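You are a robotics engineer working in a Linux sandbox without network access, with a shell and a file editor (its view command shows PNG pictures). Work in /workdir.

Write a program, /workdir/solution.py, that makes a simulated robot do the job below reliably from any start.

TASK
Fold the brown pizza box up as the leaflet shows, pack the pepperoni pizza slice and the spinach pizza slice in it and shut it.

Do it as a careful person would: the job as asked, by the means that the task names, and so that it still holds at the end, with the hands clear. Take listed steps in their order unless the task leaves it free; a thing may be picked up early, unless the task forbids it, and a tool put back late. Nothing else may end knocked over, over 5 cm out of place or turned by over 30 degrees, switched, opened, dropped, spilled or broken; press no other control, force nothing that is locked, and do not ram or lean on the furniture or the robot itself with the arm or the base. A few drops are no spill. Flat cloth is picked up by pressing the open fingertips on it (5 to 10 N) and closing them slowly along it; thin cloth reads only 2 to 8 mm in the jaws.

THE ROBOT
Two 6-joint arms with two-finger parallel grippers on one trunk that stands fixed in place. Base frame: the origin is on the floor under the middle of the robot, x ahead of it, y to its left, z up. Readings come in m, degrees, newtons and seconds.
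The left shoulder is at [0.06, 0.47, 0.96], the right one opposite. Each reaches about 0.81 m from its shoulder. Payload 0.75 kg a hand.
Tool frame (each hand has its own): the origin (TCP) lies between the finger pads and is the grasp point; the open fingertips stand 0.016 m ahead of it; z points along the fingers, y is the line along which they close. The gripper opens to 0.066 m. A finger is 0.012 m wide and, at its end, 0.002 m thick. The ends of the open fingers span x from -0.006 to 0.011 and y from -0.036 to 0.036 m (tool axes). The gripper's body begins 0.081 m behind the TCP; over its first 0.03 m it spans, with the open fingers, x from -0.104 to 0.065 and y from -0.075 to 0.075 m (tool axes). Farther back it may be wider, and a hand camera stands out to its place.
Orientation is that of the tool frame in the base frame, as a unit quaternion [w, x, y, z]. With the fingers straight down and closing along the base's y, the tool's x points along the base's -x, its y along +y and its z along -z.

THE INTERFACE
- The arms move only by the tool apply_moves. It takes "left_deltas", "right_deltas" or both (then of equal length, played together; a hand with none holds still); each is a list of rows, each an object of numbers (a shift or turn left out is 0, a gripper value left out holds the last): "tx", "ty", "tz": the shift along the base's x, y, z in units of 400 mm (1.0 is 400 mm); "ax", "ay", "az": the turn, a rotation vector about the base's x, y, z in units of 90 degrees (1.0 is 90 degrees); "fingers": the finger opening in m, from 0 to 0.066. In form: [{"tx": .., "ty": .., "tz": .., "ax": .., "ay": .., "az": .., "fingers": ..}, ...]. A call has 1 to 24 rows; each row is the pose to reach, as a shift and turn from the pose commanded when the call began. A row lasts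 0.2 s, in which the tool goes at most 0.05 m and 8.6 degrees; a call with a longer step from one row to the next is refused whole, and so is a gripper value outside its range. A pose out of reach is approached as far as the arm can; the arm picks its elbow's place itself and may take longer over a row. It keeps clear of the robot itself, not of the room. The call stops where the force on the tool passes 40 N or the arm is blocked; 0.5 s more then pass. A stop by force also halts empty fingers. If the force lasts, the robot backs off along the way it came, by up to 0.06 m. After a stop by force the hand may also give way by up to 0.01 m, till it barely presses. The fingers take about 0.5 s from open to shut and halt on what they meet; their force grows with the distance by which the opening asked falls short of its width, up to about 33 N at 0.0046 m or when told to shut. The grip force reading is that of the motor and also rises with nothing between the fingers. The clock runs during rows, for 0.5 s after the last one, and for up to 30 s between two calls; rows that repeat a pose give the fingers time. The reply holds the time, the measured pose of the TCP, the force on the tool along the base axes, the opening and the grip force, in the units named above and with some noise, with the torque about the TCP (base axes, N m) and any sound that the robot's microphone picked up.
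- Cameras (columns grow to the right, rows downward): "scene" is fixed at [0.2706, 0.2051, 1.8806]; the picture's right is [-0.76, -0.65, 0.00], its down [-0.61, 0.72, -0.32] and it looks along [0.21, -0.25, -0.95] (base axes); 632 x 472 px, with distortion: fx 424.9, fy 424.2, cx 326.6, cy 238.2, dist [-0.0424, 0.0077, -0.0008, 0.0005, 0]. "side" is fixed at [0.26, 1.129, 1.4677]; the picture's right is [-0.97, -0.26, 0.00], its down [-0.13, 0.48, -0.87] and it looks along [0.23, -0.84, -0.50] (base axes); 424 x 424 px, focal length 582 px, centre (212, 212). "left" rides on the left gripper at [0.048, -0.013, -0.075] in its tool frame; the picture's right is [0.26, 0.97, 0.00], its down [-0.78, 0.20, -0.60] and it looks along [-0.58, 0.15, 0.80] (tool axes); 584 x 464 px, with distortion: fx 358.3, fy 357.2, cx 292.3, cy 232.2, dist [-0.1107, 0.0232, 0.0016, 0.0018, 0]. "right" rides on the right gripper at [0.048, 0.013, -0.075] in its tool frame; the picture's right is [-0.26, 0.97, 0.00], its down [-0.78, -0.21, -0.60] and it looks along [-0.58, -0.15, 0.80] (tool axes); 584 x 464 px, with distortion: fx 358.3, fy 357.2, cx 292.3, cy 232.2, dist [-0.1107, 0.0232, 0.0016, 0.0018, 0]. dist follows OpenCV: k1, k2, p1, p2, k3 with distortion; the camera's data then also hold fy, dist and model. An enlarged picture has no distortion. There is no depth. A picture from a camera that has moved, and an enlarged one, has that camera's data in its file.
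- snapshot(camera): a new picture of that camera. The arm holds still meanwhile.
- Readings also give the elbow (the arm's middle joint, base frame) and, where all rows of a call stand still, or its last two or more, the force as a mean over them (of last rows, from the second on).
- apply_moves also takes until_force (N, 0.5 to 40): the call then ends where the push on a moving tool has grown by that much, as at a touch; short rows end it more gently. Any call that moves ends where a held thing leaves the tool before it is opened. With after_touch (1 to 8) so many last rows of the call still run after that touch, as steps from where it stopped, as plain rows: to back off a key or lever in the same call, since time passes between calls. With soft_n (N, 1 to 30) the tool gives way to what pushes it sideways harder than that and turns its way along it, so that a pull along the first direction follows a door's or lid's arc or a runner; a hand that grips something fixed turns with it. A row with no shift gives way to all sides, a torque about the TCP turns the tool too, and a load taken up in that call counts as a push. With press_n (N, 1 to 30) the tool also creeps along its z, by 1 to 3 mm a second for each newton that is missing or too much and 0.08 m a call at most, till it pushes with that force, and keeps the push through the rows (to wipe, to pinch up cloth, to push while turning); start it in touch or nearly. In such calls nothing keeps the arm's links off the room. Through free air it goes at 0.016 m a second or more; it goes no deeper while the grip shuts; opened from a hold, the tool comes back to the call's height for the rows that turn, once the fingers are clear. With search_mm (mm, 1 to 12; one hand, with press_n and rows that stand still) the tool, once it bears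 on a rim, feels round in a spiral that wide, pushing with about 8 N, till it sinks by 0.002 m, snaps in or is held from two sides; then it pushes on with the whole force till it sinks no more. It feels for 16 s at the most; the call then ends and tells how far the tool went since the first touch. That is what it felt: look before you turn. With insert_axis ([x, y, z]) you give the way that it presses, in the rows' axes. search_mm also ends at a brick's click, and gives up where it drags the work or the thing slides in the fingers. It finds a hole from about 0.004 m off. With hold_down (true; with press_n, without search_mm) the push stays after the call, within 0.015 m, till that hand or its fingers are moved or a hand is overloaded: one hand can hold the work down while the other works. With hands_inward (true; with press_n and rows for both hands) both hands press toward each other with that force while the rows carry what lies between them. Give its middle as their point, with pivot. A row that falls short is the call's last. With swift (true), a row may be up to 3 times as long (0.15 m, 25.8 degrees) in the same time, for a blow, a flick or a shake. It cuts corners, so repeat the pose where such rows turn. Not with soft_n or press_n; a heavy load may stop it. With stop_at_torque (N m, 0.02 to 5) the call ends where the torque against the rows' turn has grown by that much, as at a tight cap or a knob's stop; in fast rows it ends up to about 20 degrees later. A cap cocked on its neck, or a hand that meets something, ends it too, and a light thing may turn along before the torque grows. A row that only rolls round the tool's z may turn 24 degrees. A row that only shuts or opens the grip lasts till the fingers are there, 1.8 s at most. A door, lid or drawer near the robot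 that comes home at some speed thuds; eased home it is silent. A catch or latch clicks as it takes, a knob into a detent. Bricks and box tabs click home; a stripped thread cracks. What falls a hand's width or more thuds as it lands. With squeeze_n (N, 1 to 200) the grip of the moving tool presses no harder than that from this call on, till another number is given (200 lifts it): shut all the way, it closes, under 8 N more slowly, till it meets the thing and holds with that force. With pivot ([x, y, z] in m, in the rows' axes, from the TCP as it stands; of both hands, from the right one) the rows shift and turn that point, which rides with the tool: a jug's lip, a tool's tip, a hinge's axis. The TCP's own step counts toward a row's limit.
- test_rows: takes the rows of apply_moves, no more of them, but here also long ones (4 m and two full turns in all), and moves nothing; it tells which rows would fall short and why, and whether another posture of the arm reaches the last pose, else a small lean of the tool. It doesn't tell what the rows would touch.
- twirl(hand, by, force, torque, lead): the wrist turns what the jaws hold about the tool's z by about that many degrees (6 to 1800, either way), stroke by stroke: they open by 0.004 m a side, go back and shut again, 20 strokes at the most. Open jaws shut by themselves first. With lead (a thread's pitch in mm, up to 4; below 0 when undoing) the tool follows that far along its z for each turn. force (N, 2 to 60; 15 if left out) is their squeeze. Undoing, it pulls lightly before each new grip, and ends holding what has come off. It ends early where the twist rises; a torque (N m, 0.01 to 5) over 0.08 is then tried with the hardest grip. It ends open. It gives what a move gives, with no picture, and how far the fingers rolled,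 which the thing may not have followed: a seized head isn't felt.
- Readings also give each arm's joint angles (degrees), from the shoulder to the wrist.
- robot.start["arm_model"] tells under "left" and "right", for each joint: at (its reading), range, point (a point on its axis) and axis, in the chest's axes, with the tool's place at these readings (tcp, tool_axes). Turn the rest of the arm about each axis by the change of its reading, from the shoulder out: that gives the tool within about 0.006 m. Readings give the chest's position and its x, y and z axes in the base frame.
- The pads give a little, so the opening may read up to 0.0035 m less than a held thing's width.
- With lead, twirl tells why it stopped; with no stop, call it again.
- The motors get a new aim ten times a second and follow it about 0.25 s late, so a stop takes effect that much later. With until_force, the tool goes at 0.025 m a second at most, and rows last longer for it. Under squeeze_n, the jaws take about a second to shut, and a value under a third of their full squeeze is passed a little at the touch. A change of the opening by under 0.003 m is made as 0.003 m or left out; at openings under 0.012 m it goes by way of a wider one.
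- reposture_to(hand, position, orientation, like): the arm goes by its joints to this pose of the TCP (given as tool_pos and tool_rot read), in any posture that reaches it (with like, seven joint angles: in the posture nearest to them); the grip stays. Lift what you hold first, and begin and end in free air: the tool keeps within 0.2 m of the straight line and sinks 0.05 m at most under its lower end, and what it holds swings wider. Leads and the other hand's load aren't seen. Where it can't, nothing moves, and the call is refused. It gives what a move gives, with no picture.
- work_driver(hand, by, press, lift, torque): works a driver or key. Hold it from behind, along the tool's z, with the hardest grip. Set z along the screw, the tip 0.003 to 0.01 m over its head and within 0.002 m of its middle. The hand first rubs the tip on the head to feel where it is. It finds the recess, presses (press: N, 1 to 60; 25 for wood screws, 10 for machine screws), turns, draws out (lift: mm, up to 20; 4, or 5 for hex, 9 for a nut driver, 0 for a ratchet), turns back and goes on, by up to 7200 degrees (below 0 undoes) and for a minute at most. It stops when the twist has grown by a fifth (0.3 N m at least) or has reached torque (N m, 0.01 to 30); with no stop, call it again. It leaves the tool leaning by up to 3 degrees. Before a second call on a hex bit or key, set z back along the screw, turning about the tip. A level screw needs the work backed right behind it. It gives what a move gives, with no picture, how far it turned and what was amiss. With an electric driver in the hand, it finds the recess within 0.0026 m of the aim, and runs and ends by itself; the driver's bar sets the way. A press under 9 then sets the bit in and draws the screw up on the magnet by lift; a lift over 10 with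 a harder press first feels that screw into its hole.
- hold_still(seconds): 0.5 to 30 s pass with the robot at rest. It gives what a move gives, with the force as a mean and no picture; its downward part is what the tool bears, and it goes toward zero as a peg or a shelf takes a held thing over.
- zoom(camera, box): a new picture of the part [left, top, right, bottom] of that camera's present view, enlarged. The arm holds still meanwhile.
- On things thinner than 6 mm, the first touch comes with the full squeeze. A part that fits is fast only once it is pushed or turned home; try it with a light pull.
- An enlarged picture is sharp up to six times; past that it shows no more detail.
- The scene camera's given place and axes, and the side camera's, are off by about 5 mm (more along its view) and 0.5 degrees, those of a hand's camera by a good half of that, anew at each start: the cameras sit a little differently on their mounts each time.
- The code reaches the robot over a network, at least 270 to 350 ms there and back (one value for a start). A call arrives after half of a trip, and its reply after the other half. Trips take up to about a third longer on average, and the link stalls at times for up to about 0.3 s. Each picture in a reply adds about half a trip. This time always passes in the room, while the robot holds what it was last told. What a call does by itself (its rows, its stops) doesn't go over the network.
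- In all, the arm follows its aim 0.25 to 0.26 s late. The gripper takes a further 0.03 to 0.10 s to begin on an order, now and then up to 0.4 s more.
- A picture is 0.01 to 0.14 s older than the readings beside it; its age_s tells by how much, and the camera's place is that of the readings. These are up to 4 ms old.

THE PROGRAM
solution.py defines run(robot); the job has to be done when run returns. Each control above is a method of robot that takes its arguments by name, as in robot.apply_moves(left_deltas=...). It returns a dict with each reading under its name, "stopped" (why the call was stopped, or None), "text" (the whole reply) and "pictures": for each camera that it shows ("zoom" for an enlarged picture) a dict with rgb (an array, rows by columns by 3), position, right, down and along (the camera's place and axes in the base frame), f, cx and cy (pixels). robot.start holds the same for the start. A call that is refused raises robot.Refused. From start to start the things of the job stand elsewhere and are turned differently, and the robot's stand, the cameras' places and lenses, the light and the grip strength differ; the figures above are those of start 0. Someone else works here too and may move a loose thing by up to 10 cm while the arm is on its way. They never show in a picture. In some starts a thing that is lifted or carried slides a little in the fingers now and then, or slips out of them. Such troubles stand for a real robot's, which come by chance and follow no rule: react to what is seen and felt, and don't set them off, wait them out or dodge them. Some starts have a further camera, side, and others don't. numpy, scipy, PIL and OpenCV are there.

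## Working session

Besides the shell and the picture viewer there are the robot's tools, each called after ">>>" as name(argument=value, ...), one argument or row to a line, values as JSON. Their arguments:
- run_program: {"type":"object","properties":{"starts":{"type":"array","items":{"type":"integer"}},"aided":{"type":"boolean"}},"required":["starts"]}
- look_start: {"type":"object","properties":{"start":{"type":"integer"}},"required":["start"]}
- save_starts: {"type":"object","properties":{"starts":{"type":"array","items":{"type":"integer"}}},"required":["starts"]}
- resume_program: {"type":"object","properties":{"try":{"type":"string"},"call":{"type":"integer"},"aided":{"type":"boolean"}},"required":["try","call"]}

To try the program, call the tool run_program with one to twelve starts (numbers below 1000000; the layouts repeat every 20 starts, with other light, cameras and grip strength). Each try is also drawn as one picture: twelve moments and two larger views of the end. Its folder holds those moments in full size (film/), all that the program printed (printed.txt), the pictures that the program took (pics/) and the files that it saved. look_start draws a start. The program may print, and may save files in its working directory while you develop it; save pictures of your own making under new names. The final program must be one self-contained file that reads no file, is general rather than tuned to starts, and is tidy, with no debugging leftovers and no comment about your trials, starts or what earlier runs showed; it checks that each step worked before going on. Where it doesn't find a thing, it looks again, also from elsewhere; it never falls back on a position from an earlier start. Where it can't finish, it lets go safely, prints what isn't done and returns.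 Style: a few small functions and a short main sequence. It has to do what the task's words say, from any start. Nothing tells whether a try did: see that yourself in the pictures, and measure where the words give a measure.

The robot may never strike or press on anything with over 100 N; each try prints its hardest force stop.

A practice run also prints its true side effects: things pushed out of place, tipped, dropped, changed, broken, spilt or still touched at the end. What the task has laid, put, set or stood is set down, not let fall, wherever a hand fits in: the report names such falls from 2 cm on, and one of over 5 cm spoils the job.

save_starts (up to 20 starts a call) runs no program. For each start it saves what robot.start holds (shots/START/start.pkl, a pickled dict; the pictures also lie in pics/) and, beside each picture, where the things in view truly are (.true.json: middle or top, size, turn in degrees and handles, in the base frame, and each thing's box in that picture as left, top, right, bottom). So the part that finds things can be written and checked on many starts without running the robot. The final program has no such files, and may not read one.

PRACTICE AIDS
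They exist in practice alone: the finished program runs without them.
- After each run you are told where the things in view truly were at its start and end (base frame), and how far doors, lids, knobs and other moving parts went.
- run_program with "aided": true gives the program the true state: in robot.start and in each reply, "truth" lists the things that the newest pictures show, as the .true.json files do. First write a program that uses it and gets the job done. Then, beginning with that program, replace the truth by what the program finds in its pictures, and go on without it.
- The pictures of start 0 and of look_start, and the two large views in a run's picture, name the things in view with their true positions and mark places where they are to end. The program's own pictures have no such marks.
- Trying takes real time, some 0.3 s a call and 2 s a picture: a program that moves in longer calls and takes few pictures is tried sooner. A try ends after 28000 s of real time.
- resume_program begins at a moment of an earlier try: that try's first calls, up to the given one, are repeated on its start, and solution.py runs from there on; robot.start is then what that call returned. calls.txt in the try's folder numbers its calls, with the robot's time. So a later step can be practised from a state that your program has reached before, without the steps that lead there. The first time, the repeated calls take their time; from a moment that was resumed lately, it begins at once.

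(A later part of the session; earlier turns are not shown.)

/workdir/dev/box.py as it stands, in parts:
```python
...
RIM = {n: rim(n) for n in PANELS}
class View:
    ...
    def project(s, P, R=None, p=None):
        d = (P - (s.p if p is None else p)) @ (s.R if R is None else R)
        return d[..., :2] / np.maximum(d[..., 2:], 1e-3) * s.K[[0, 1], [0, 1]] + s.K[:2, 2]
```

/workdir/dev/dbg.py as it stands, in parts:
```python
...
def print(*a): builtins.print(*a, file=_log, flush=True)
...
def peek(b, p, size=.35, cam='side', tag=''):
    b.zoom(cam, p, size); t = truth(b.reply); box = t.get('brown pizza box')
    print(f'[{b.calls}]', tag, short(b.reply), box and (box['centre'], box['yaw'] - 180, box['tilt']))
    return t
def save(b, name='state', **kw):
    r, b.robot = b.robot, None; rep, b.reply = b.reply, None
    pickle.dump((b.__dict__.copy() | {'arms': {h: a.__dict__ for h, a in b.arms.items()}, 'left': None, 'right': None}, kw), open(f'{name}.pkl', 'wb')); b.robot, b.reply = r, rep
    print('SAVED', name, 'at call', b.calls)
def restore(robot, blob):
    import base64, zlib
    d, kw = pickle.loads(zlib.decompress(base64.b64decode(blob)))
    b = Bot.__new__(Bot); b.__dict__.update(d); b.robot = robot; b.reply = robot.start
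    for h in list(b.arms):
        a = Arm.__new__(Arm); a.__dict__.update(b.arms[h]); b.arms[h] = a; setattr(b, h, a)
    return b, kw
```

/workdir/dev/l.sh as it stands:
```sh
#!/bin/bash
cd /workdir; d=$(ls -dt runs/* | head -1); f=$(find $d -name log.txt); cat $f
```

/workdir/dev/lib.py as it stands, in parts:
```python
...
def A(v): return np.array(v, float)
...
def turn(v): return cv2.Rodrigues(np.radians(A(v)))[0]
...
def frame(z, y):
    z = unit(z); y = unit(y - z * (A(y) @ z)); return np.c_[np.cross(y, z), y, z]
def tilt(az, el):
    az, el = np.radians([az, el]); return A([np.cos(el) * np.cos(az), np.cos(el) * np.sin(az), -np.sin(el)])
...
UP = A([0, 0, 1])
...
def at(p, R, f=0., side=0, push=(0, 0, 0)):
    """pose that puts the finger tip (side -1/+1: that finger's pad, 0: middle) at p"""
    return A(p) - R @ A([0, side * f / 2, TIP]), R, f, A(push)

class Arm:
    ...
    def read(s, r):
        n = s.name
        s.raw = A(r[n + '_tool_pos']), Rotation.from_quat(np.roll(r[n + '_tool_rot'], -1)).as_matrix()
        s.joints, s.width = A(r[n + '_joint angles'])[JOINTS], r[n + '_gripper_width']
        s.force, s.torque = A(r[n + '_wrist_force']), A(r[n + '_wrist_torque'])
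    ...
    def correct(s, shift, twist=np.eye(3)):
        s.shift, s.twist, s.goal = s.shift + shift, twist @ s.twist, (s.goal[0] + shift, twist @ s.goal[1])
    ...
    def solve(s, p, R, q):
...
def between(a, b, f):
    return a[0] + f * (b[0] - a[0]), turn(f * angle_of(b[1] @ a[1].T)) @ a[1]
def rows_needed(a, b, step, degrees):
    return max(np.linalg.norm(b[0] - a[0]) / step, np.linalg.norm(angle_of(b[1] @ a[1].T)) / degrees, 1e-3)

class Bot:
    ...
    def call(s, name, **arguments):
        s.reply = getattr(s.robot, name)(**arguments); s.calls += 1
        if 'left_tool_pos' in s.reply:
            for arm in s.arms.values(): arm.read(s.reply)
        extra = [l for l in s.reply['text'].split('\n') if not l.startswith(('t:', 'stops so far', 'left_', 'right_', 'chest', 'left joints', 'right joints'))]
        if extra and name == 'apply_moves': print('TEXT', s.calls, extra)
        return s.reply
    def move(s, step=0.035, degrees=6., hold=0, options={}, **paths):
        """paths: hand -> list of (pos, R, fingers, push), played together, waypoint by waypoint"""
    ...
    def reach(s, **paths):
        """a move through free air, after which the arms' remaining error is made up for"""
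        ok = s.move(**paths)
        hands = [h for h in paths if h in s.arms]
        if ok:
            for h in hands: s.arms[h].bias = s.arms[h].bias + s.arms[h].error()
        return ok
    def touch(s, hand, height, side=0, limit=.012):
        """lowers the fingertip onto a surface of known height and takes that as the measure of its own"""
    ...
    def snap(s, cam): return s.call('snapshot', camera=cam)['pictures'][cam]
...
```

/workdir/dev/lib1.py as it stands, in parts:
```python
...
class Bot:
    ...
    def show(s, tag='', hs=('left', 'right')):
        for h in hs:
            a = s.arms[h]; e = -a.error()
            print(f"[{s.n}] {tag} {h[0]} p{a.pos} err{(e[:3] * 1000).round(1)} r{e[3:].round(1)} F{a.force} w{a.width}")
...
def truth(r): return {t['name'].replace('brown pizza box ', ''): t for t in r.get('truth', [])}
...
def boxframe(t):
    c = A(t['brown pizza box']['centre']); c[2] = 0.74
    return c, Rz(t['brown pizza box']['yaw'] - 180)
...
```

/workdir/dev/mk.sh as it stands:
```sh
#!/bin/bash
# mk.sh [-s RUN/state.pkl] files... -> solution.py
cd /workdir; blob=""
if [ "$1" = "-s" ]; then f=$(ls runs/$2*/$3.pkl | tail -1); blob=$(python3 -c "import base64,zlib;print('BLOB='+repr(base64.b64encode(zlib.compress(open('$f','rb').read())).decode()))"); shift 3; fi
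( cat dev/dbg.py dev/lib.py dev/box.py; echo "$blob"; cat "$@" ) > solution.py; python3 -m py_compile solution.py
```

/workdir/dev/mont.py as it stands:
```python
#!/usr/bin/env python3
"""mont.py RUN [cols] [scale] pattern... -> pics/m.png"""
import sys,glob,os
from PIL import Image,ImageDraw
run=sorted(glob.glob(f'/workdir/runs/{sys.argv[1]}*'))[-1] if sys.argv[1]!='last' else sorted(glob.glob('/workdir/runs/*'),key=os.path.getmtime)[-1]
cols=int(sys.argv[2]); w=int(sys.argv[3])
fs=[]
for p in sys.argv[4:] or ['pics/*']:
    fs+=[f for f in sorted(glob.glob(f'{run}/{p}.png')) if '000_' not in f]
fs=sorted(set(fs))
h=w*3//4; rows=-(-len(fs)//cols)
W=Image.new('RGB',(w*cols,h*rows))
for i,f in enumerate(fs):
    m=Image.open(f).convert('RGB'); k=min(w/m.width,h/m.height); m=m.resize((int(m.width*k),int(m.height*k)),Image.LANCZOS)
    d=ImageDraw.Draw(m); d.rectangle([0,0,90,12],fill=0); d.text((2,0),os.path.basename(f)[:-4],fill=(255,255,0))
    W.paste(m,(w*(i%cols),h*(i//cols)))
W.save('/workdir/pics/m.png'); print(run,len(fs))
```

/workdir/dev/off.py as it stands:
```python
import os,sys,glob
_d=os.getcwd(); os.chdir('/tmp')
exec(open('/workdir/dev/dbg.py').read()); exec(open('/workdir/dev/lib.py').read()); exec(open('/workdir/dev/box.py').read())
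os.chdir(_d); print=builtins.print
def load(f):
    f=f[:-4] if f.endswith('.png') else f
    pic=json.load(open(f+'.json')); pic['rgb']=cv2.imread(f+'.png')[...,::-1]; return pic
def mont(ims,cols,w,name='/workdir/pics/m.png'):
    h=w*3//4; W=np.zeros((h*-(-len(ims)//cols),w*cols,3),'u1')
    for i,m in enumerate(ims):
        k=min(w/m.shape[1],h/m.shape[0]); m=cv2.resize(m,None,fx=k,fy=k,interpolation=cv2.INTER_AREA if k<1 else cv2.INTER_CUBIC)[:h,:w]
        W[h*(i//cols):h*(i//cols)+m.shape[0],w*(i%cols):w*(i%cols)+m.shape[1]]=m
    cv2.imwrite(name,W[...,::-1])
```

View /workdir/pics/m.png

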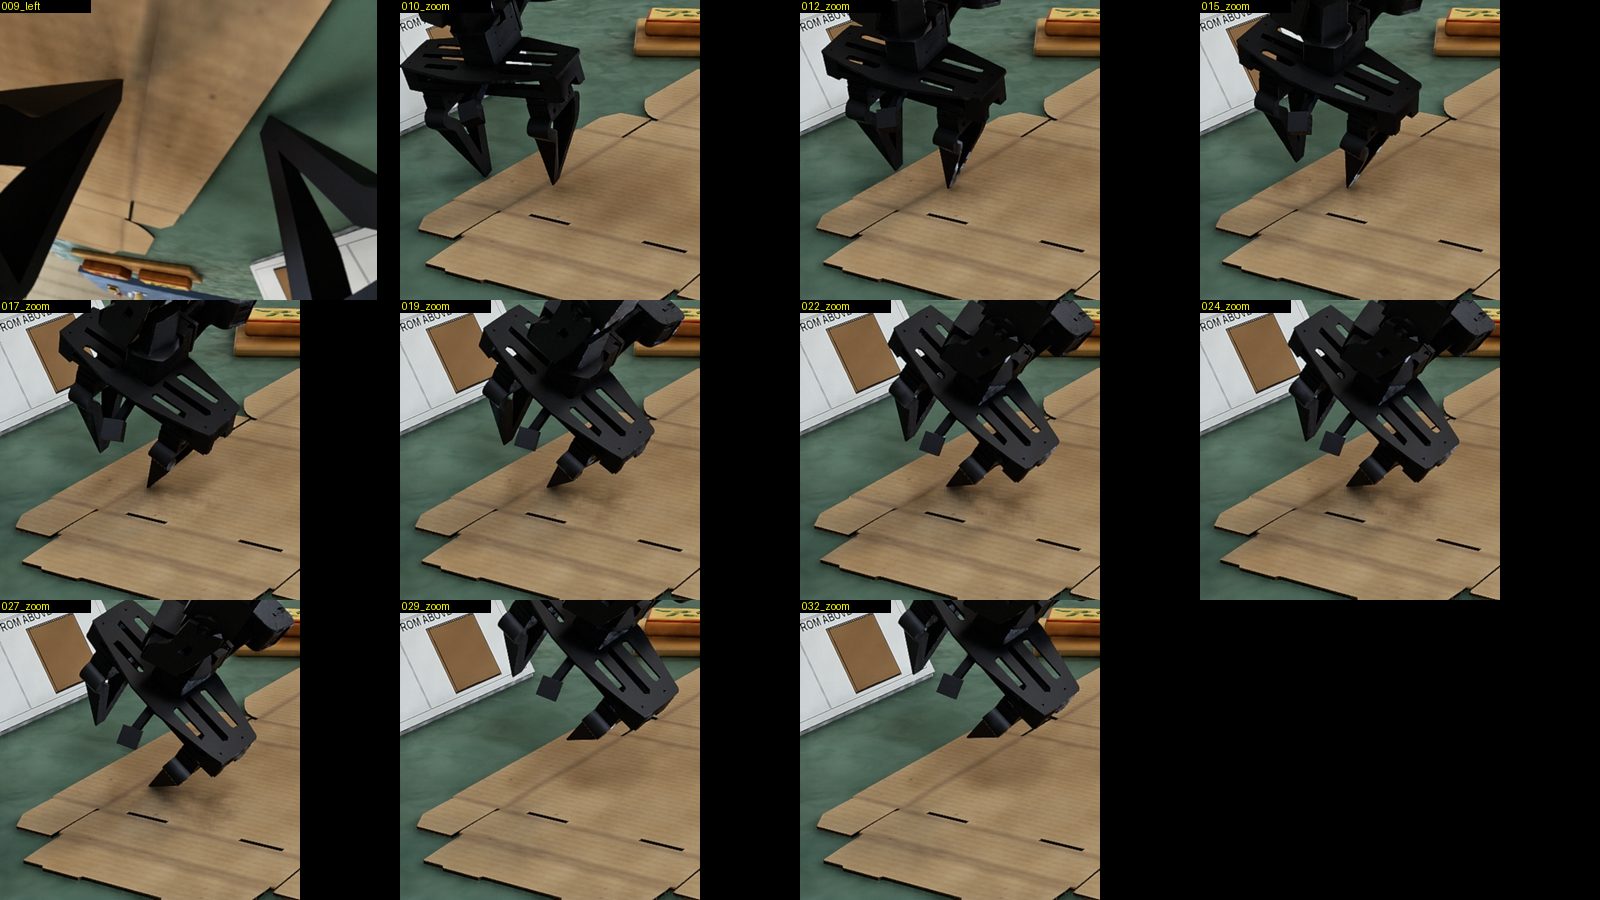

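```bash
cd /workdir
cat > dev/flat.py <<'E'
P0=np.vstack([RIM[n][0] for n in RIM])+[0,0,.003]; N0=np.vstack([RIM[n][1] for n in RIM])
def fitflat(v,c,B,pivot):
    im=gaussian_filter(v.rgb.astype(float),(.8,.8,0)); r,g,b=im[...,0],im[...,1],im[...,2]
    S=2*r-g-.5*b; green=(g>1.12*r)&(g>25); brown=(r>1.08*g)&(r>70)
    P=c+P0@B.T; N=N0@B.T; x=np.zeros(6)
    def pose(x):
        Q=turn(x[3:]); return Q@v.R,pivot+Q@(v.p-pivot)+x[:3]/1000
    for rng in (45,35,25,18,12,8,5,4,3):
        R,p=pose(x); u=v.project(P,R,p); t=v.project(P+.001*np.cross([0,0,1],N),R,p)-u; n=np.c_[t[:,1],-t[:,0]]; n/=np.linalg.norm(n,axis=1)[:,None]+1e-9
        n*=np.sign(((v.project(P+.001*N,R,p)-u)*n).sum(1))[:,None]
        ok=((P-p)@R[:,2]>.03)&(u>3).all(1)&(u<[580,460]).all(1)
        d=np.arange(-rng-8,rng+8.1,.5); L=u[:,None]+d[:,None]*n[:,None]
        get=lambda I,o=1: map_coordinates(I.astype(float),[L[...,1],L[...,0]],order=o)
        s=get(S); G=(np.roll(s,2,1)-np.roll(s,-2,1))*(np.roll(get(brown,0),6,1))*np.maximum(np.roll(get(green,0),-8,1),np.roll(get(green,0),-15,1)); G[:,:16]=0; G[:,-16:]=0
        k=(G*np.exp(-(d/rng)**2/2)).argmax(1); ok&=G[np.arange(len(k)),k]>25
        tg=u+d[k][:,None]*n
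        f=lambda x: np.r_[((v.project(P[ok],*pose(x))-tg[ok])*n[ok]).sum(1),x[:3]/8*rng/4,x[3:]/4*rng/4]
        sol=least_squares(f,x,loss='cauchy',f_scale=rng/4); x=sol.x
    sd=np.sqrt(np.diag(np.linalg.inv(sol.jac.T@sol.jac)))
    return x,sd,ok.sum()
def calflat(b,h,c,B):
    arm=b.arms[h]; v=View(b.snap(h)); v.p=arm.pos+arm.twist@(v.p-arm.raw[0]); v.R=arm.twist@v.R
    x,sd,n=fitflat(v,c,B,arm.pos); print('cal',h,x.round(1),sd.round(1),n); arm.correct(x[:3]/1000,turn(x[3:]))
def check(arm,path,q=None):
    q=arm.q if q is None else q; Q=[]; last=arm.goal
    for w in path:
        n=int(np.ceil(rows_needed(last,w,.03,5)))
        for f in np.arange(1,n+1)/n:
            p,R=between(last,w,f); q,m=arm.solve(p-arm.shift,arm.twist.T@R,q)
        Q.append(np.r_[q,m*1000]); last=w
    return A(Q).round(0)
E
python3 - <<'E'
exec(open('/workdir/dev/off.py').read()); exec(open('/workdir/dev/flat.py').read())
s=pickle.load(open('/workdir/shots/12/start.pkl','rb'))
a=Arm('left',s['arm_model']['left'],s); c=A([.466,.235,.74]); W=lambda X,Y,Z=0: c+A([X,Y,Z])/1000
for k in (1,-1):
 for flip in (1,-1):
  for lean in (20,0,-15):
    R0=frame(tilt(-90,90-lean),[flip,0,0])
    Q=check(a,[([.45,.3,.95],frame(tilt(0,90),[flip,.1,0]))]+[at(W(85*k,20,3),turn([0,-phi*k,0])@R0,.055,-flip*k) for phi in (-20,0,20,35,50)])
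    print(k,flip,lean,Q[1:,[1,3,4,5]].astype(int).T.tolist(),Q[:,6].max())
E
```

```text
1 1 20 [[70, 53, 42, 38, 37], [24, 23, 31, 90, 98], [87, 57, 27, 8, 5], [-76, -87, -101, -164, -175]] 39.0
1 1 0 [[70, 57, 44, 40, 40], [7, 0, -15, -54, -114], [91, 68, 36, 20, 26], [-70, -68, -54, -14, 48]] 22.0
1 1 -15 [[70, 65, 50, 45, 45], [-6, -13, -30, -54, -85], [93, 81, 52, 41, 41], [-68, -60, -39, -11, 25]] 35.0
1 -1 20 [[70, 53, 42, 38, 39], [24, 23, 31, 90, 173], [87, 57, 27, 8, 24], [104, 93, 79, 16, -70]] 8.0
1 -1 0 [[70, 57, 44, 40, 39], [7, 0, -15, -54, -65], [91, 67, 36, 20, 20], [110, 112, 126, 166, 175]] 38.0
1 -1 -15 [[70, 65, 50, 45, 45], [-6, -13, -30, -54, -61], [93, 81, 52, 41, 41], [112, 120, 141, 169, 175]] 36.0
-1 1 20 [[23, 25, 32, 40, 50], [114, 43, 33, 32, 33], [9, 27, 53, 72, 89], [-175, -103, -89, -83, -78]] 10.0
-1 1 0 [[25, 27, 35, 44, 54], [-53, 0, 11, 15, 19], [17, 36, 62, 80, 99], [4, -54, -67, -70, -71]] 0.0
-1 1 -15 [[30, 32, 40, 48, 59], [-44, -14, -1, 5, 9], [38, 51, 72, 89, 107], [0, -37, -56, -64, -68]] 0.0
-1 -1 20 [[24, 25, 32, 40, 50], [144, 43, 33, 32, 33], [12, 27, 53, 72, 89], [-25, 77, 91, 97, 102]] 0.0
-1 -1 0 [[25, 27, 35, 44, 54], [-45, 0, 11, 15, 19], [18, 36, 61, 80, 99], [175, 126, 113, 110, 109]] 5.0
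-1 -1 -15 [[30, 32, 40, 48, 59], [-40, -14, -1, 5, 9], [38, 50, 72, 89, 107], [175, 143, 124, 116, 112]] 6.0
```

```bash
cd /workdir; cat > dev/e7.py <<'E'
def run(robot):
    b=Bot(robot); c,B=boxframe(truth(robot.start)); L,Rr=b.left,b.right
    W=lambda X,Y,Z=0: c+B@A([X,Y,Z])/1000
    R0=frame(tilt(-90,90),[1,0,0]); RL=lambda phi: B@turn([0,-phi,0])@R0
    Y=40
    b.reach(left=at(W(100,Y+30,110),RL(0),.066)); calflat(b,'left',c,B)
    h=[]
    for phi,side,X,Z in ((-8,1,145,0),(2,-1,79,3)):
        b.reach(left=[at(W(X,Y,25),RL(phi),.066,side),at(W(X,Y,9+Z),RL(phi),.066,side)],step=.01); show(b,'',['left'])
        z0=L.shift[2]; b.touch('left',.74+Z/1000,side); h.append(L.shift[2]-z0)
    L.correct(np.zeros(3)); print(h)
    lev=np.degrees(np.arctan2(-.0025+h[1],.066)); print('level',lev)
    P=[0,0,-10]
    def g(phi,f,cmd=None): 
        p,R,_,_=at(W(139.6-f*1000,Y,3),RL(phi),f,-1)
        return p,R,cmd or f,A(P)
    b.move(left=at(W(79,Y,3),RL(lev),.066,-1,P),degrees=2); show(b,'',['left'])
    b.snap('left'); peek(b,W(100,0,20),.25)
    save(b,c=c,B=B,lev=lev)
    b.move(left=g(lev,.058,.05),hold=5,options=dict(squeeze_n=6)); show(b,'',['left'])
    peek(b,W(100,0,20),.25)
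    for phi in (10,25,40,52):
        b.move(left=g(phi,L.width,.05),degrees=2); show(b,str(phi),['left']); peek(b,W(100,0,20),.25)
    b.move(left=(None,None,.066,A([0,0,-5])),hold=3); peek(b,W(100,0,20),.25)
    b.move(left=(L.goal[0]-L.goal[1][:,2]*.05,None,None,A([0,0,0]))); peek(b,W(100,0,20),.25)
    b.call('hold_still',seconds=10); peek(b,W(100,0,20),.25)
    save(b,'s2',c=c,B=B)
E
dev/mk.sh dev/flat.py dev/e7.py
```

```text
(no output)
```

>>> run_program(
  starts=[12],
  aided=true,
)

```text
start 12: the program ran to its end; ended at 53 s after 31 calls; force stops 0; side effects: pizza box is still touched; picture: runs/011_start12/film.png
truly, at the start (base frame, m): brown pizza box middle [0.466, 0.235, 0.741], turned -179.0 degrees; pepperoni pizza slice middle [0.537, -0.281, 0.763], turned -80.0 degrees; brown pizza box inside top [0.466, 0.233, 0.743], turned -179.0 degrees; spinach pizza slice middle [0.672, -0.264, 0.763], turned -87.0 degrees; brown pizza box right back ear middle [0.354, 0.111, 0.741], turned to 0.0 degrees (shut 90.0, open 0.0); brown pizza box right side middle [0.35, 0.232, 0.741], turned to 0.0 degrees (shut 90.0, open 0.0); brown pizza box back wall middle [0.469, 0.114, 0.741], turned to -0.0 degrees (shut 90.0, open 0.0); brown pizza box right lid wing middle [0.366, -0.008, 0.741], turned to 0.0 degrees (shut 90.0, open 0.0); brown pizza box lid middle [0.472, -0.002, 0.741], turned to 0.0 degrees (shut 90.0, open 0.0); brown pizza box right front ear middle [0.347, 0.354, 0.741], turned to -0.0 degrees (shut 90.0, open 0.0); brown pizza box left back ear middle [0.584, 0.117, 0.741], turned to 0.0 degrees (shut 90.0, open 0.0); brown pizza box front wall middle [0.463, 0.355, 0.741], turned to -0.0 degrees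 (shut 90.0, open 0.0); brown pizza box left side middle [0.582, 0.237, 0.741], turned to 0.0 degrees (shut 90.0, open 0.0); brown pizza box wall top middle [0.462, 0.383, 0.741], turned to -0.0 degrees (shut 90.0, open 0.0); brown pizza box left lid wing middle [0.578, -0.002, 0.741], turned to 0.0 degrees (shut 90.0, open 0.0); brown pizza box lid flap middle [0.475, -0.113, 0.741], turned to 0.0 degrees (shut 90.0, open 0.0)
truly, at the end (base frame, m): brown pizza box middle [0.423, 0.233, 0.771], turned -179.0 degrees; pepperoni pizza slice middle [0.537, -0.281, 0.763], turned -80.0 degrees; brown pizza box inside top [0.423, 0.232, 0.772], turned -179.0 degrees; spinach pizza slice middle [0.672, -0.264, 0.763], turned -87.0 degrees; brown pizza box left side middle [0.538, 0.236, 0.764], turned to 0.1 degrees (shut 90.0, open 0.0); brown pizza box left front ear middle [0.535, 0.358, 0.765], turned to 0.0 degrees (shut 90.0, open 0.0); brown pizza box front wall middle [0.42, 0.354, 0.772], turned to 0.1 degrees (shut 90.0, open 0.0); brown pizza box wall top middle [0.42, 0.382, 0.772], turned to -0.0 degrees (shut 90.0, open 0.0); brown pizza box left back ear middle [0.54, 0.116, 0.763], turned to 0.0 degrees (shut 90.0, open 0.0); brown pizza box inner wall middle [0.419, 0.408, 0.772], turned to -0.0 degrees (shut 90.0, open 0.0); brown pizza box back wall middle [0.425, 0.113, 0.769], turned to -2.1 degrees (shut 90.0, open 0.0); brown pizza box right side middle [0.307, 0.231, 0.777], turned to -0.0 degrees (shut 90.0, open 0.0); brown pizza box right front ear middle [0.305, 0.353, 0.778], turned to 0.0 degrees (shut 90.0, open 0.0); brown pizza box right back ear middle [0.31, 0.111, 0.776], turned to 0.1 degrees (shut 90.0, open 0.0); brown pizza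 box left lid wing middle [0.533, -0.004, 0.755], turned to 0.0 degrees (shut 90.0, open 0.0); brown pizza box lid middle [0.427, -0.003, 0.762], turned to -1.0 degrees (shut 90.0, open 0.0)
truly, parts that move: brown pizza box right back ear turns from 90 (shut) to 0 (open) degrees: 0 at the start, 0 to 0.1 on the way, 0.1 at the end; brown pizza box right side turns from 90 (shut) to 0 (open) degrees: 0 at the start, 0 to 0 on the way, -0 at the end; brown pizza box back wall turns from 90 (shut) to 0 (open) degrees: -0 at the start, -2.1 to -0 on the way, -2.1 at the end; brown pizza box right lid wing turns from 90 (shut) to 0 (open) degrees: 0 at the start, 0 to 0 on the way, 0 at the end; brown pizza box lid turns from 90 (shut) to 0 (open) degrees: 0 at the start, -1 to 0 on the way, -1 at the end; brown pizza box right front ear turns from 90 (shut) to 0 (open) degrees: -0 at the start, -0 to -0 on the way, 0 at the end; brown pizza box left back ear turns from 90 (shut) to 0 (open) degrees: 0 at the start, 0 to 0 on the way, 0 at the end; brown pizza box front wall turns from 90 (shut) to 0 (open) degrees: -0 at the start, -0 to 0.1 on the way, 0.1 at the end
```

```bash
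cd /workdir; dev/l.sh; python3 dev/mont.py last 4 360
```

```text
cal left [ 1.5 -2.   0.1  0.2 -1.1 -1.8] [0.7 1.3 1.7 0.2 0.2 0.1] 180
[3]  l p[0.5771 0.2778 0.7678] err[-2.8  0.8 -1.6] r[ 0.   0.3 -0.2] F[-5.9  2.8  4.1] w0.0659
touch left [-1.8 -1.5  0.8] off -0.8
[7]  l p[0.5779 0.2777 0.7691] err[ 1.1  0.7 -0.1] r[ 0.  -0.2  0.2] F[ 3.  -0.2  2.7] w0.0659
touch left [1.2 1.2 2.  2.3 5.2] off 1.0
[np.float64(-0.0008331908465146753), np.float64(0.000970822654833281)]
level -1.3272687148841789
[13]  l p[0.5785 0.2759 0.7584] err[ 0.8 -1.1  0.2] r[-0.  -0.1 -0.2] F[-9.7  2.9 15.2] w0.0657
[15]   ([0.466, 0.235, 0.741], -359.0, 0)
SAVED state at call 15
[16]  l p[0.5757 0.2765 0.7584] err[-0.6 -0.5  0.1] r[-0.4 -0.1 -0.2] F[11.4 -5.3 10.2] w0.0584
[17]  ls=0.8 ([0.465, 0.234, 0.741], -358.0, 0)
[18] 10 l p[0.5693 0.2769 0.7623] err[-3.2 -0.  -1.5] r[-0.   0.8 -0.2] F[10.4 -3.8  9.8] w0.0512
[19]   ([0.465, 0.235, 0.741], -358.0, 0)
[20] 25 l p[0.5645 0.2779 0.7672] err[-5.7  1.  -1.1] r[ 0.5  1.1 -0.2] F[ 1.8 -1.3 13.3] w0.0512
[21]   ([0.465, 0.235, 0.741], -358.0, 0)
[22] 40 l p[0.5608 0.2792 0.772 ] err[-2.3  2.5  0.3] r[ 0.2  0.3 -0.3] F[-0.9 -0.5 11.1] w0.0506
[23]   ([0.466, 0.234, 0.741], -358.0, 0)
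[24] 52 l p[0.5573 0.278  0.7746] err[-0.   1.4  1.8] r[ 0.3 -0.1 -0.7] F[-3.8  1.1 21.7] w0.0498
[25]   ([0.467, 0.234, 0.741], -359.0, 0)
[27]   ([0.467, 0.234, 0.741], -359.0, 0)
[29]  bw=-2.0 l=-1.0 ([0.423, 0.233, 0.766], -359.0, 1)
[31]  bw=-2.1 l=-1.0 ([0.423, 0.233, 0.77], -359.0, 3)
SAVED s2 at call 31
/workdir/runs/011_start12 11
```

View /workdir/pics/m.png

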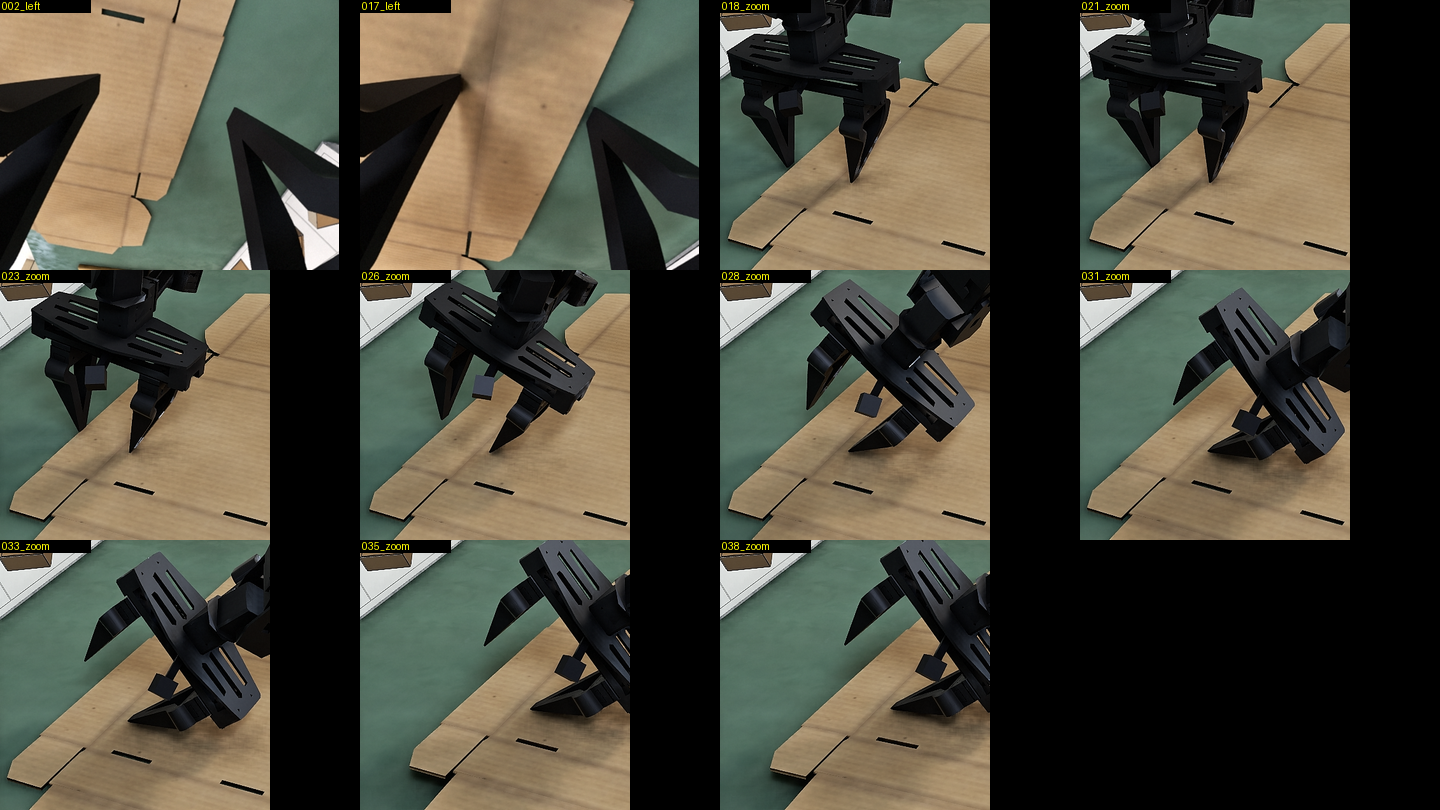

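```bash
cd /workdir; sed -i "s/box\['yaw'\] - 180, box/box['yaw'] % 360 - 180, box/" dev/dbg.py; cat > dev/e8.py <<'E'
def run(robot):
    b,k=restore(robot,BLOB); c,B,lev=k['c'],k['B'],k['lev']; L,Rr=b.left,b.right
    W=lambda X,Y,Z=0: c+B@A([X,Y,Z])/1000
    R0=frame(tilt(-90,90),[1,0,0]); RL=lambda phi: B@turn([0,-phi,0])@R0
    Y=40; P=[0,0,-13]
    def g(phi,f,cmd=None): 
        p,R,_,_=at(W(139.6-f*1000,Y,3),RL(phi),f,-1)
        return p,R,cmd or f,A(P)
    b.move(left=g(lev,.058,.05),hold=5,options=dict(squeeze_n=14)); show(b,'',['left'])
    peek(b,W(100,0,20),.2)
    for phi in (2,5,8,12,17,25,35,45):
        b.move(left=g(phi,L.width,.05),degrees=2); show(b,str(phi),['left']); print(b.reply['left_grip_force']); t=peek(b,W(100,0,20),.2)
        if t.get('left side',{'now':5})['now']<.3: break
    b.move(left=(L.goal[0]+.004*UP,None,.066,A([0,0,0])),hold=3); peek(b,W(100,0,20),.25)
    b.move(left=(L.goal[0]-L.goal[1][:,2]*.05,None,None,A([0,0,0]))); peek(b,W(100,0,20),.25)
    b.call('hold_still',seconds=10); peek(b,W(100,0,20),.25)
    save(b,'s2',c=c,B=B)
E
dev/mk.sh -s 011 state dev/flat.py dev/e8.py; tail -n 18 runs/011*/calls.txt | head -5 | cut -c1-150
```

```text
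14 23.0 s snapshot
15 23.5 s zoom
16 25.6 s apply_moves
17 26.0 s zoom
18 28.7 s apply_moves
```

>>> resume_program(
  try="011_start12",
  call=15,
  aided=true,
)

```text
start 12: the program ran to its end; ended at 50 s after 16 calls; force stops 0; side effects: none; picture: runs/012_start12/film.png
truly, at the start (base frame, m): brown pizza box middle [0.466, 0.235, 0.741], turned -179.0 degrees; pepperoni pizza slice middle [0.537, -0.281, 0.763], turned -80.0 degrees; brown pizza box inside top [0.466, 0.233, 0.743], turned -179.0 degrees; spinach pizza slice middle [0.672, -0.264, 0.763], turned -87.0 degrees; brown pizza box right back ear middle [0.354, 0.111, 0.741], turned to 0.0 degrees (shut 90.0, open 0.0); brown pizza box right side middle [0.35, 0.232, 0.741], turned to 0.0 degrees (shut 90.0, open 0.0); brown pizza box back wall middle [0.469, 0.114, 0.741], turned to -0.0 degrees (shut 90.0, open 0.0); brown pizza box right lid wing middle [0.366, -0.008, 0.741], turned to 0.0 degrees (shut 90.0, open 0.0); brown pizza box lid middle [0.472, -0.002, 0.741], turned to 0.0 degrees (shut 90.0, open 0.0); brown pizza box right front ear middle [0.347, 0.354, 0.741], turned to -0.0 degrees (shut 90.0, open 0.0); brown pizza box left back ear middle [0.584, 0.117, 0.741], turned to 0.0 degrees (shut 90.0, open 0.0); brown pizza box front wall middle [0.463, 0.355, 0.741], turned to -0.0 degrees (shut 90.0, open 0.0); brown pizza box left side middle [0.582, 0.237, 0.741], turned to 0.0 degrees (shut 90.0, open 0.0); brown pizza box wall top middle [0.462, 0.383, 0.741], turned to -0.0 degrees (shut 90.0, open 0.0); brown pizza box left lid wing middle [0.578, -0.002, 0.741], turned to 0.0 degrees (shut 90.0, open 0.0); brown pizza box lid flap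 middle [0.475, -0.113, 0.741], turned to 0.0 degrees (shut 90.0, open 0.0)
truly, at the end (base frame, m): brown pizza box middle [0.46, 0.235, 0.741], turned -178.0 degrees; pepperoni pizza slice middle [0.537, -0.281, 0.763], turned -80.0 degrees; brown pizza box inside top [0.46, 0.233, 0.743], turned -178.0 degrees; spinach pizza slice middle [0.672, -0.264, 0.763], turned -87.0 degrees; brown pizza box left side middle [0.576, 0.24, 0.742], turned to 0.1 degrees (shut 90.0, open 0.0); brown pizza box left front ear middle [0.571, 0.362, 0.742], turned to 0.0 degrees (shut 90.0, open 0.0); brown pizza box front wall middle [0.456, 0.356, 0.742], turned to 0.0 degrees (shut 90.0, open 0.0); brown pizza box wall top middle [0.454, 0.383, 0.742], turned to -0.0 degrees (shut 90.0, open 0.0); brown pizza box left back ear middle [0.58, 0.119, 0.742], turned to 0.1 degrees (shut 90.0, open 0.0); brown pizza box inner wall middle [0.453, 0.41, 0.742], turned to -0.0 degrees (shut 90.0, open 0.0); brown pizza box back wall middle [0.465, 0.114, 0.742], turned to 0.0 degrees (shut 90.0, open 0.0); brown pizza box right side middle [0.345, 0.231, 0.741], turned to 0.0 degrees (shut 90.0, open 0.0); brown pizza box right front ear middle [0.34, 0.353, 0.742], turned to 0.0 degrees (shut 90.0, open 0.0); brown pizza box right back ear middle [0.35, 0.11, 0.742], turned to 0.3 degrees (shut 90.0, open 0.0); brown pizza box left lid wing middle [0.575, 0.0, 0.742], turned to 0.0 degrees (shut 90.0, open 0.0); brown pizza box lid middle [0.469, -0.001, 0.742], turned to -0.0 degrees (shut 90.0, open 0.0)
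truly, parts that move: brown pizza box right back ear turns from 90 (shut) to 0 (open) degrees: 0 at the start, 0 to 0.3 on the way, 0.3 at the end; brown pizza box right side turns from 90 (shut) to 0 (open) degrees: 0 at the start, 0 to 0 on the way, 0 at the end; brown pizza box back wall turns from 90 (shut) to 0 (open) degrees: -0 at the start, -0 to -0 on the way, 0 at the end; brown pizza box right lid wing turns from 90 (shut) to 0 (open) degrees: 0 at the start, 0 to 0 on the way, 0 at the end; brown pizza box lid turns from 90 (shut) to 0 (open) degrees: 0 at the start, 0 to 0 on the way, -0 at the end; brown pizza box right front ear turns from 90 (shut) to 0 (open) degrees: -0 at the start, -0 to -0 on the way, 0 at the end; brown pizza box left back ear turns from 90 (shut) to 0 (open) degrees: 0 at the start, 0 to 0.1 on the way, 0.1 at the end; brown pizza box front wall turns from 90 (shut) to 0 (open) degrees: -0 at the start, -0 to -0 on the way, 0 at the end
```

```bash
cd /workdir; dev/l.sh
```

```text
[16]  l p[0.5766 0.2759 0.7582] err[ 0.3 -1.1 -0.1] r[-0.4 -0.1 -0.2] F[16.  -6.1 12.2] w0.0607
[17]   ([0.467, 0.235, 0.741], 1.0, 0)
[18] 2 l p[0.5744 0.2767 0.7603] err[ 0.4 -0.2  0.3] r[-0.4 -0.4 -0.1] F[16.2 -6.4 13.1] w0.0601
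12.9
[19]  ls=5.0 ([0.465, 0.235, 0.741], 2.0, 0)
[20] 5 l p[0.5729 0.2768 0.7614] err[-0.5 -0.1 -0.1] r[-0.1 -0.   0.1] F[15.1 -5.6 10.4] w0.0598
12.8
[21]  ls=8.4 ([0.465, 0.235, 0.741], 2.0, 0)
[22] 8 l p[0.5716 0.2773 0.7624] err[-0.9  0.4 -0.6] r[-0.2  0.4  0.1] F[15.  -5.5 11.7] w0.0596
11.5
[23]  ls=11.6 ([0.465, 0.235, 0.741], 2.0, 0)
[24] 12 l p[0.5665 0.2774 0.7629] err[-4.7  0.5 -1.9] r[ 0.2  0.9 -0.2] F[ 6.9 -4.1 14. ] w0.0487
0.0
[25]   ([0.465, 0.235, 0.741], 2.0, 0)
[27]   ([0.46, 0.235, 0.741], 2.0, 0)
[29]   ([0.46, 0.235, 0.741], 2.0, 0)
[31]   ([0.46, 0.235, 0.741], 2.0, 0)
SAVED s2 at call 31
```

```bash
cd /workdir; cat > dev/e8.py <<'E'
def run(robot):
    b,k=restore(robot,BLOB); c,B,lev=k['c'],k['B'],k['lev']; L,Rr=b.left,b.right
    W=lambda X,Y,Z=0: c+B@A([X,Y,Z])/1000
    R0=frame(tilt(-90,90),[1,0,0]); RL=lambda phi: B@turn([0,-phi,0])@R0
    Y=40
    def g(phi,f,cmd=None): 
        p,R,_,_=at(W(139.6-f*1000,Y,3),RL(phi),f,-1)
        return p,R,cmd or f,A(P)
    for sq,pz in ((14,13),(20,17),(27,22)):
        P=[0,0,-pz]
        b.move(left=at(W(79,Y,3),RL(lev),.066,-1,P),degrees=2)
        b.move(left=g(lev,.058,.05),hold=3,options=dict(squeeze_n=sq)); show(b,f'sq {sq}',['left'])
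        b.move(left=g(35,L.width,.05),degrees=4); show(b,'',['left']); print(b.reply['left_grip_force']); t=peek(b,W(100,0,20),.2)
        if t['left side']['now']>20: break
        b.move(left=(L.goal[0]+.008*UP,None,None,A([0,0,0])))
        c,B=boxframe(t)
        b.reach(left=[at(W(79,Y,25),RL(lev),.066,-1),at(W(79,Y,8),RL(lev),.066,-1)],step=.01)
    else: return
    save(b,'s2',c=c,B=B)
    b.move(left=g(48,L.width,.05),degrees=4); show(b,'',['left']); print(b.reply['left_grip_force']); t=peek(b,W(100,0,20),.2)
    b.move(left=(L.goal[0]+.006*UP,None,.066,A([0,0,0])),hold=3); peek(b,W(100,0,20),.25)
    b.move(left=(L.goal[0]-L.goal[1][:,2]*.05,None,None,A([0,0,0]))); peek(b,W(100,0,20),.25)
    b.call('hold_still',seconds=10); peek(b,W(100,0,20),.25)
    save(b,'s3',c=c,B=B)
E
dev/mk.sh -s 011 state dev/flat.py dev/e8.py
```

```text
(no output)
```

>>> resume_program(
  try="011_start12",
  call=15,
  aided=true,
)

```text
start 12: the program ran to its end; ended at 58 s after 18 calls; force stops 1, the hardest at 40 N; side effects: none; picture: runs/013_start12/film.png
truly, at the start (base frame, m): brown pizza box middle [0.466, 0.235, 0.741], turned -179.0 degrees; pepperoni pizza slice middle [0.537, -0.281, 0.763], turned -80.0 degrees; brown pizza box inside top [0.466, 0.233, 0.743], turned -179.0 degrees; spinach pizza slice middle [0.672, -0.264, 0.763], turned -87.0 degrees; brown pizza box right back ear middle [0.354, 0.111, 0.741], turned to 0.0 degrees (shut 90.0, open 0.0); brown pizza box right side middle [0.35, 0.232, 0.741], turned to 0.0 degrees (shut 90.0, open 0.0); brown pizza box back wall middle [0.469, 0.114, 0.741], turned to -0.0 degrees (shut 90.0, open 0.0); brown pizza box right lid wing middle [0.366, -0.008, 0.741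], turned to 0.0 degrees (shut 90.0, open 0.0); brown pizza box lid middle [0.472, -0.002, 0.741], turned to 0.0 degrees (shut 90.0, open 0.0); brown pizza box right front ear middle [0.347, 0.354, 0.741], turned to -0.0 degrees (shut 90.0, open 0.0); brown pizza box left back ear middle [0.584, 0.117, 0.741], turned to 0.0 degrees (shut 90.0, open 0.0); brown pizza box front wall middle [0.463, 0.355, 0.741], turned to -0.0 degrees (shut 90.0, open 0.0); brown pizza box left side middle [0.582, 0.237, 0.741], turned to 0.0 degrees (shut 90.0, open 0.0); brown pizza box wall top middle [0.462, 0.383, 0.741], turned to -0.0 degrees (shut 90.0, open 0.0); brown pizza box left lid wing middle [0.578, -0.002, 0.741], turned to 0.0 degrees (shut 90.0, open 0.0); brown pizza box lid flap middle [0.475, -0.113, 0.741], turned to 0.0 degrees (shut 90.0, open 0.0)
truly, at the end (base frame, m): brown pizza box middle [0.455, 0.235, 0.741], turned -177.0 degrees; pepperoni pizza slice middle [0.537, -0.281, 0.763], turned -80.0 degrees; brown pizza box inside top [0.455, 0.233, 0.743], turned -177.0 degrees; spinach pizza slice middle [0.672, -0.264, 0.763], turned -87.0 degrees; brown pizza box left side middle [0.571, 0.241, 0.742], turned to 1.3 degrees (shut 90.0, open 0.0); brown pizza box left front ear middle [0.564, 0.364, 0.742], turned to 0.3 degrees (shut 90.0, open 0.0); brown pizza box front wall middle [0.448, 0.355, 0.742], turned to 0.4 degrees (shut 90.0, open 0.0); brown pizza box left back ear middle [0.577, 0.121, 0.742], turned to 0.3 degrees (shut 90.0, open 0.0); brown pizza box wall top middle [0.447, 0.383, 0.742], turned to -0.0 degrees (shut 90.0, open 0.0); brown pizza box inner wall middle [0.445, 0.41, 0.742], turned to -0.0 degrees (shut 90.0, open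 0.0); brown pizza box back wall middle [0.462, 0.114, 0.741], turned to 0.0 degrees (shut 90.0, open 0.0); brown pizza box right side middle [0.34, 0.228, 0.742], turned to 0.0 degrees (shut 90.0, open 0.0); brown pizza box right front ear middle [0.333, 0.35, 0.742], turned to 0.1 degrees (shut 90.0, open 0.0); brown pizza box left lid wing middle [0.574, 0.002, 0.742], turned to 0.1 degrees (shut 90.0, open 0.0); brown pizza box right back ear middle [0.347, 0.108, 0.742], turned to 0.3 degrees (shut 90.0, open 0.0); brown pizza box lid middle [0.469, -0.001, 0.742], turned to -0.0 degrees (shut 90.0, open 0.0)
truly, parts that move: brown pizza box right back ear turns from 90 (shut) to 0 (open) degrees: 0 at the start, 0 to 0.3 on the way, 0.3 at the end; brown pizza box right side turns from 90 (shut) to 0 (open) degrees: 0 at the start, 0 to 0 on the way, 0 at the end; brown pizza box back wall turns from 90 (shut) to 0 (open) degrees: -0 at the start, -0 to 0.1 on the way, 0 at the end; brown pizza box right lid wing turns from 90 (shut) to 0 (open) degrees: 0 at the start, 0 to 0 on the way, 0 at the end; brown pizza box lid turns from 90 (shut) to 0 (open) degrees: 0 at the start, -0.1 to 0 on the way, -0 at the end; brown pizza box right front ear turns from 90 (shut) to 0 (open) degrees: -0 at the start, -0 to 0.1 on the way, 0.1 at the end; brown pizza box left back ear turns from 90 (shut) to 0 (open) degrees: 0 at the start, 0 to 0.3 on the way, 0.3 at the end; brown pizza box front wall turns from 90 (shut) to 0 (open) degrees: -0 at the start, -0 to 0.4 on the way, 0.4 at the end
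```

```bash
cd /workdir; dev/l.sh
```

```text
[17] sq 14 l p[0.5764 0.2759 0.7584] err[ 0.1 -1.1  0.1] r[-0.2  0.2 -0.2] F[15.8 -4.5 12.4] w0.0607
[18]  l p[0.5582 0.2801 0.7702] err[-1.7  3.4 -3.3] r[0.1 0.5 0.3] F[ 9.9 -3.8  7.2] w0.0485
0.0
[19]   ([0.465, 0.235, 0.741], 2.0, 0)
[23] sq 20 l p[0.5728 0.2782 0.7583] err[-1.7 -0.7  0. ] r[-0.2  0.2 -0.1] F[12.8 -5.  19.2] w0.0613
[24]  l p[0.556  0.2815 0.77  ] err[-1.8  3.2 -3.7] r[0.4 0.6 0.1] F[10.7 -4.8 11.9] w0.0483
0.1
[25]   ([0.461, 0.235, 0.741], 2.0, 0)
TEXT 29 ['stopped in row 2 (left hand): the force on the tool passed its limit at 40 N (the readings are from after the stop); the commanded pose is now the measured one']
STOP 29 stopped in row 2 (left hand): the force on the tool passed its limit at 40 N (the readings are from after the stop); the commanded pose is now the measured one
[29] sq 27 l p[0.5691 0.2796 0.7582] err[-0. -0. -0.] r[-0. -0. -0.] F[-11.6   4.1   1.2] w0.0607
[30]  l p[0.5562 0.2829 0.7734] err[ 2.   4.6 -0.1] r[ 0.5 -1.   0.9] F[ 9.8 -3.8 19. ] w0.0584
0.0
[31]  ls=1.4 ([0.458, 0.235, 0.741], 3.0, 0)
```

```bash
cd /workdir; cat > dev/e8.py <<'E'
def run(robot):
    b,k=restore(robot,BLOB); c,B,lev=k['c'],k['B'],k['lev']; L,Rr=b.left,b.right
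    W=lambda X,Y,Z=0: c+B@A([X,Y,Z])/1000
    R0=frame(tilt(-90,90),[1,0,0]); RL=lambda phi: B@turn([0,-phi,0])@R0
    Y=40
    def g(phi,f,cmd=None): 
        p,R,_,_=at(W(139.6-f*1000,Y,3),RL(phi),f,-1)
        return p,R,cmd or f,A(P)
    for sq,pz,dl in ((12,13,-1.),(12,13,-2),(16,14,-1.5),(9,12,-1.5)):
        P=[0,0,-pz]
        b.move(left=at(W(79,Y,3),RL(lev+dl),.066,-1,P),degrees=2)
        b.move(left=g(lev+dl,.058,.053),hold=3,options=dict(squeeze_n=sq)); show(b,f'sq {sq} dl {dl}',['left'])
        for phi in (4,7,9,11,13,16,20,30):
            b.move(left=g(phi,max(L.width,.054),.053),degrees=4); t=peek(b,W(120,Y,10),.08,tag=f'{phi} {np.degrees(np.arcsin(L.rot[2,1])):.1f} w{L.width} g{b.reply["left_grip_force"]} F{L.force}')
            if L.width<.0535 and b.reply["left_grip_force"]<3: break
        else: break
        b.move(left=(L.goal[0]+.008*UP,None,None,A([0,0,0])))
        c,B=boxframe(peek(b,W(0,0,10),.4))
        b.reach(left=[at(W(79,Y,25),RL(lev),.066,-1),at(W(79,Y,8),RL(lev),.066,-1)],step=.01)
    else: return
    save(b,'s2',c=c,B=B)
E
dev/mk.sh -s 011 state dev/flat.py dev/e8.py
```

```text
(no output)
```

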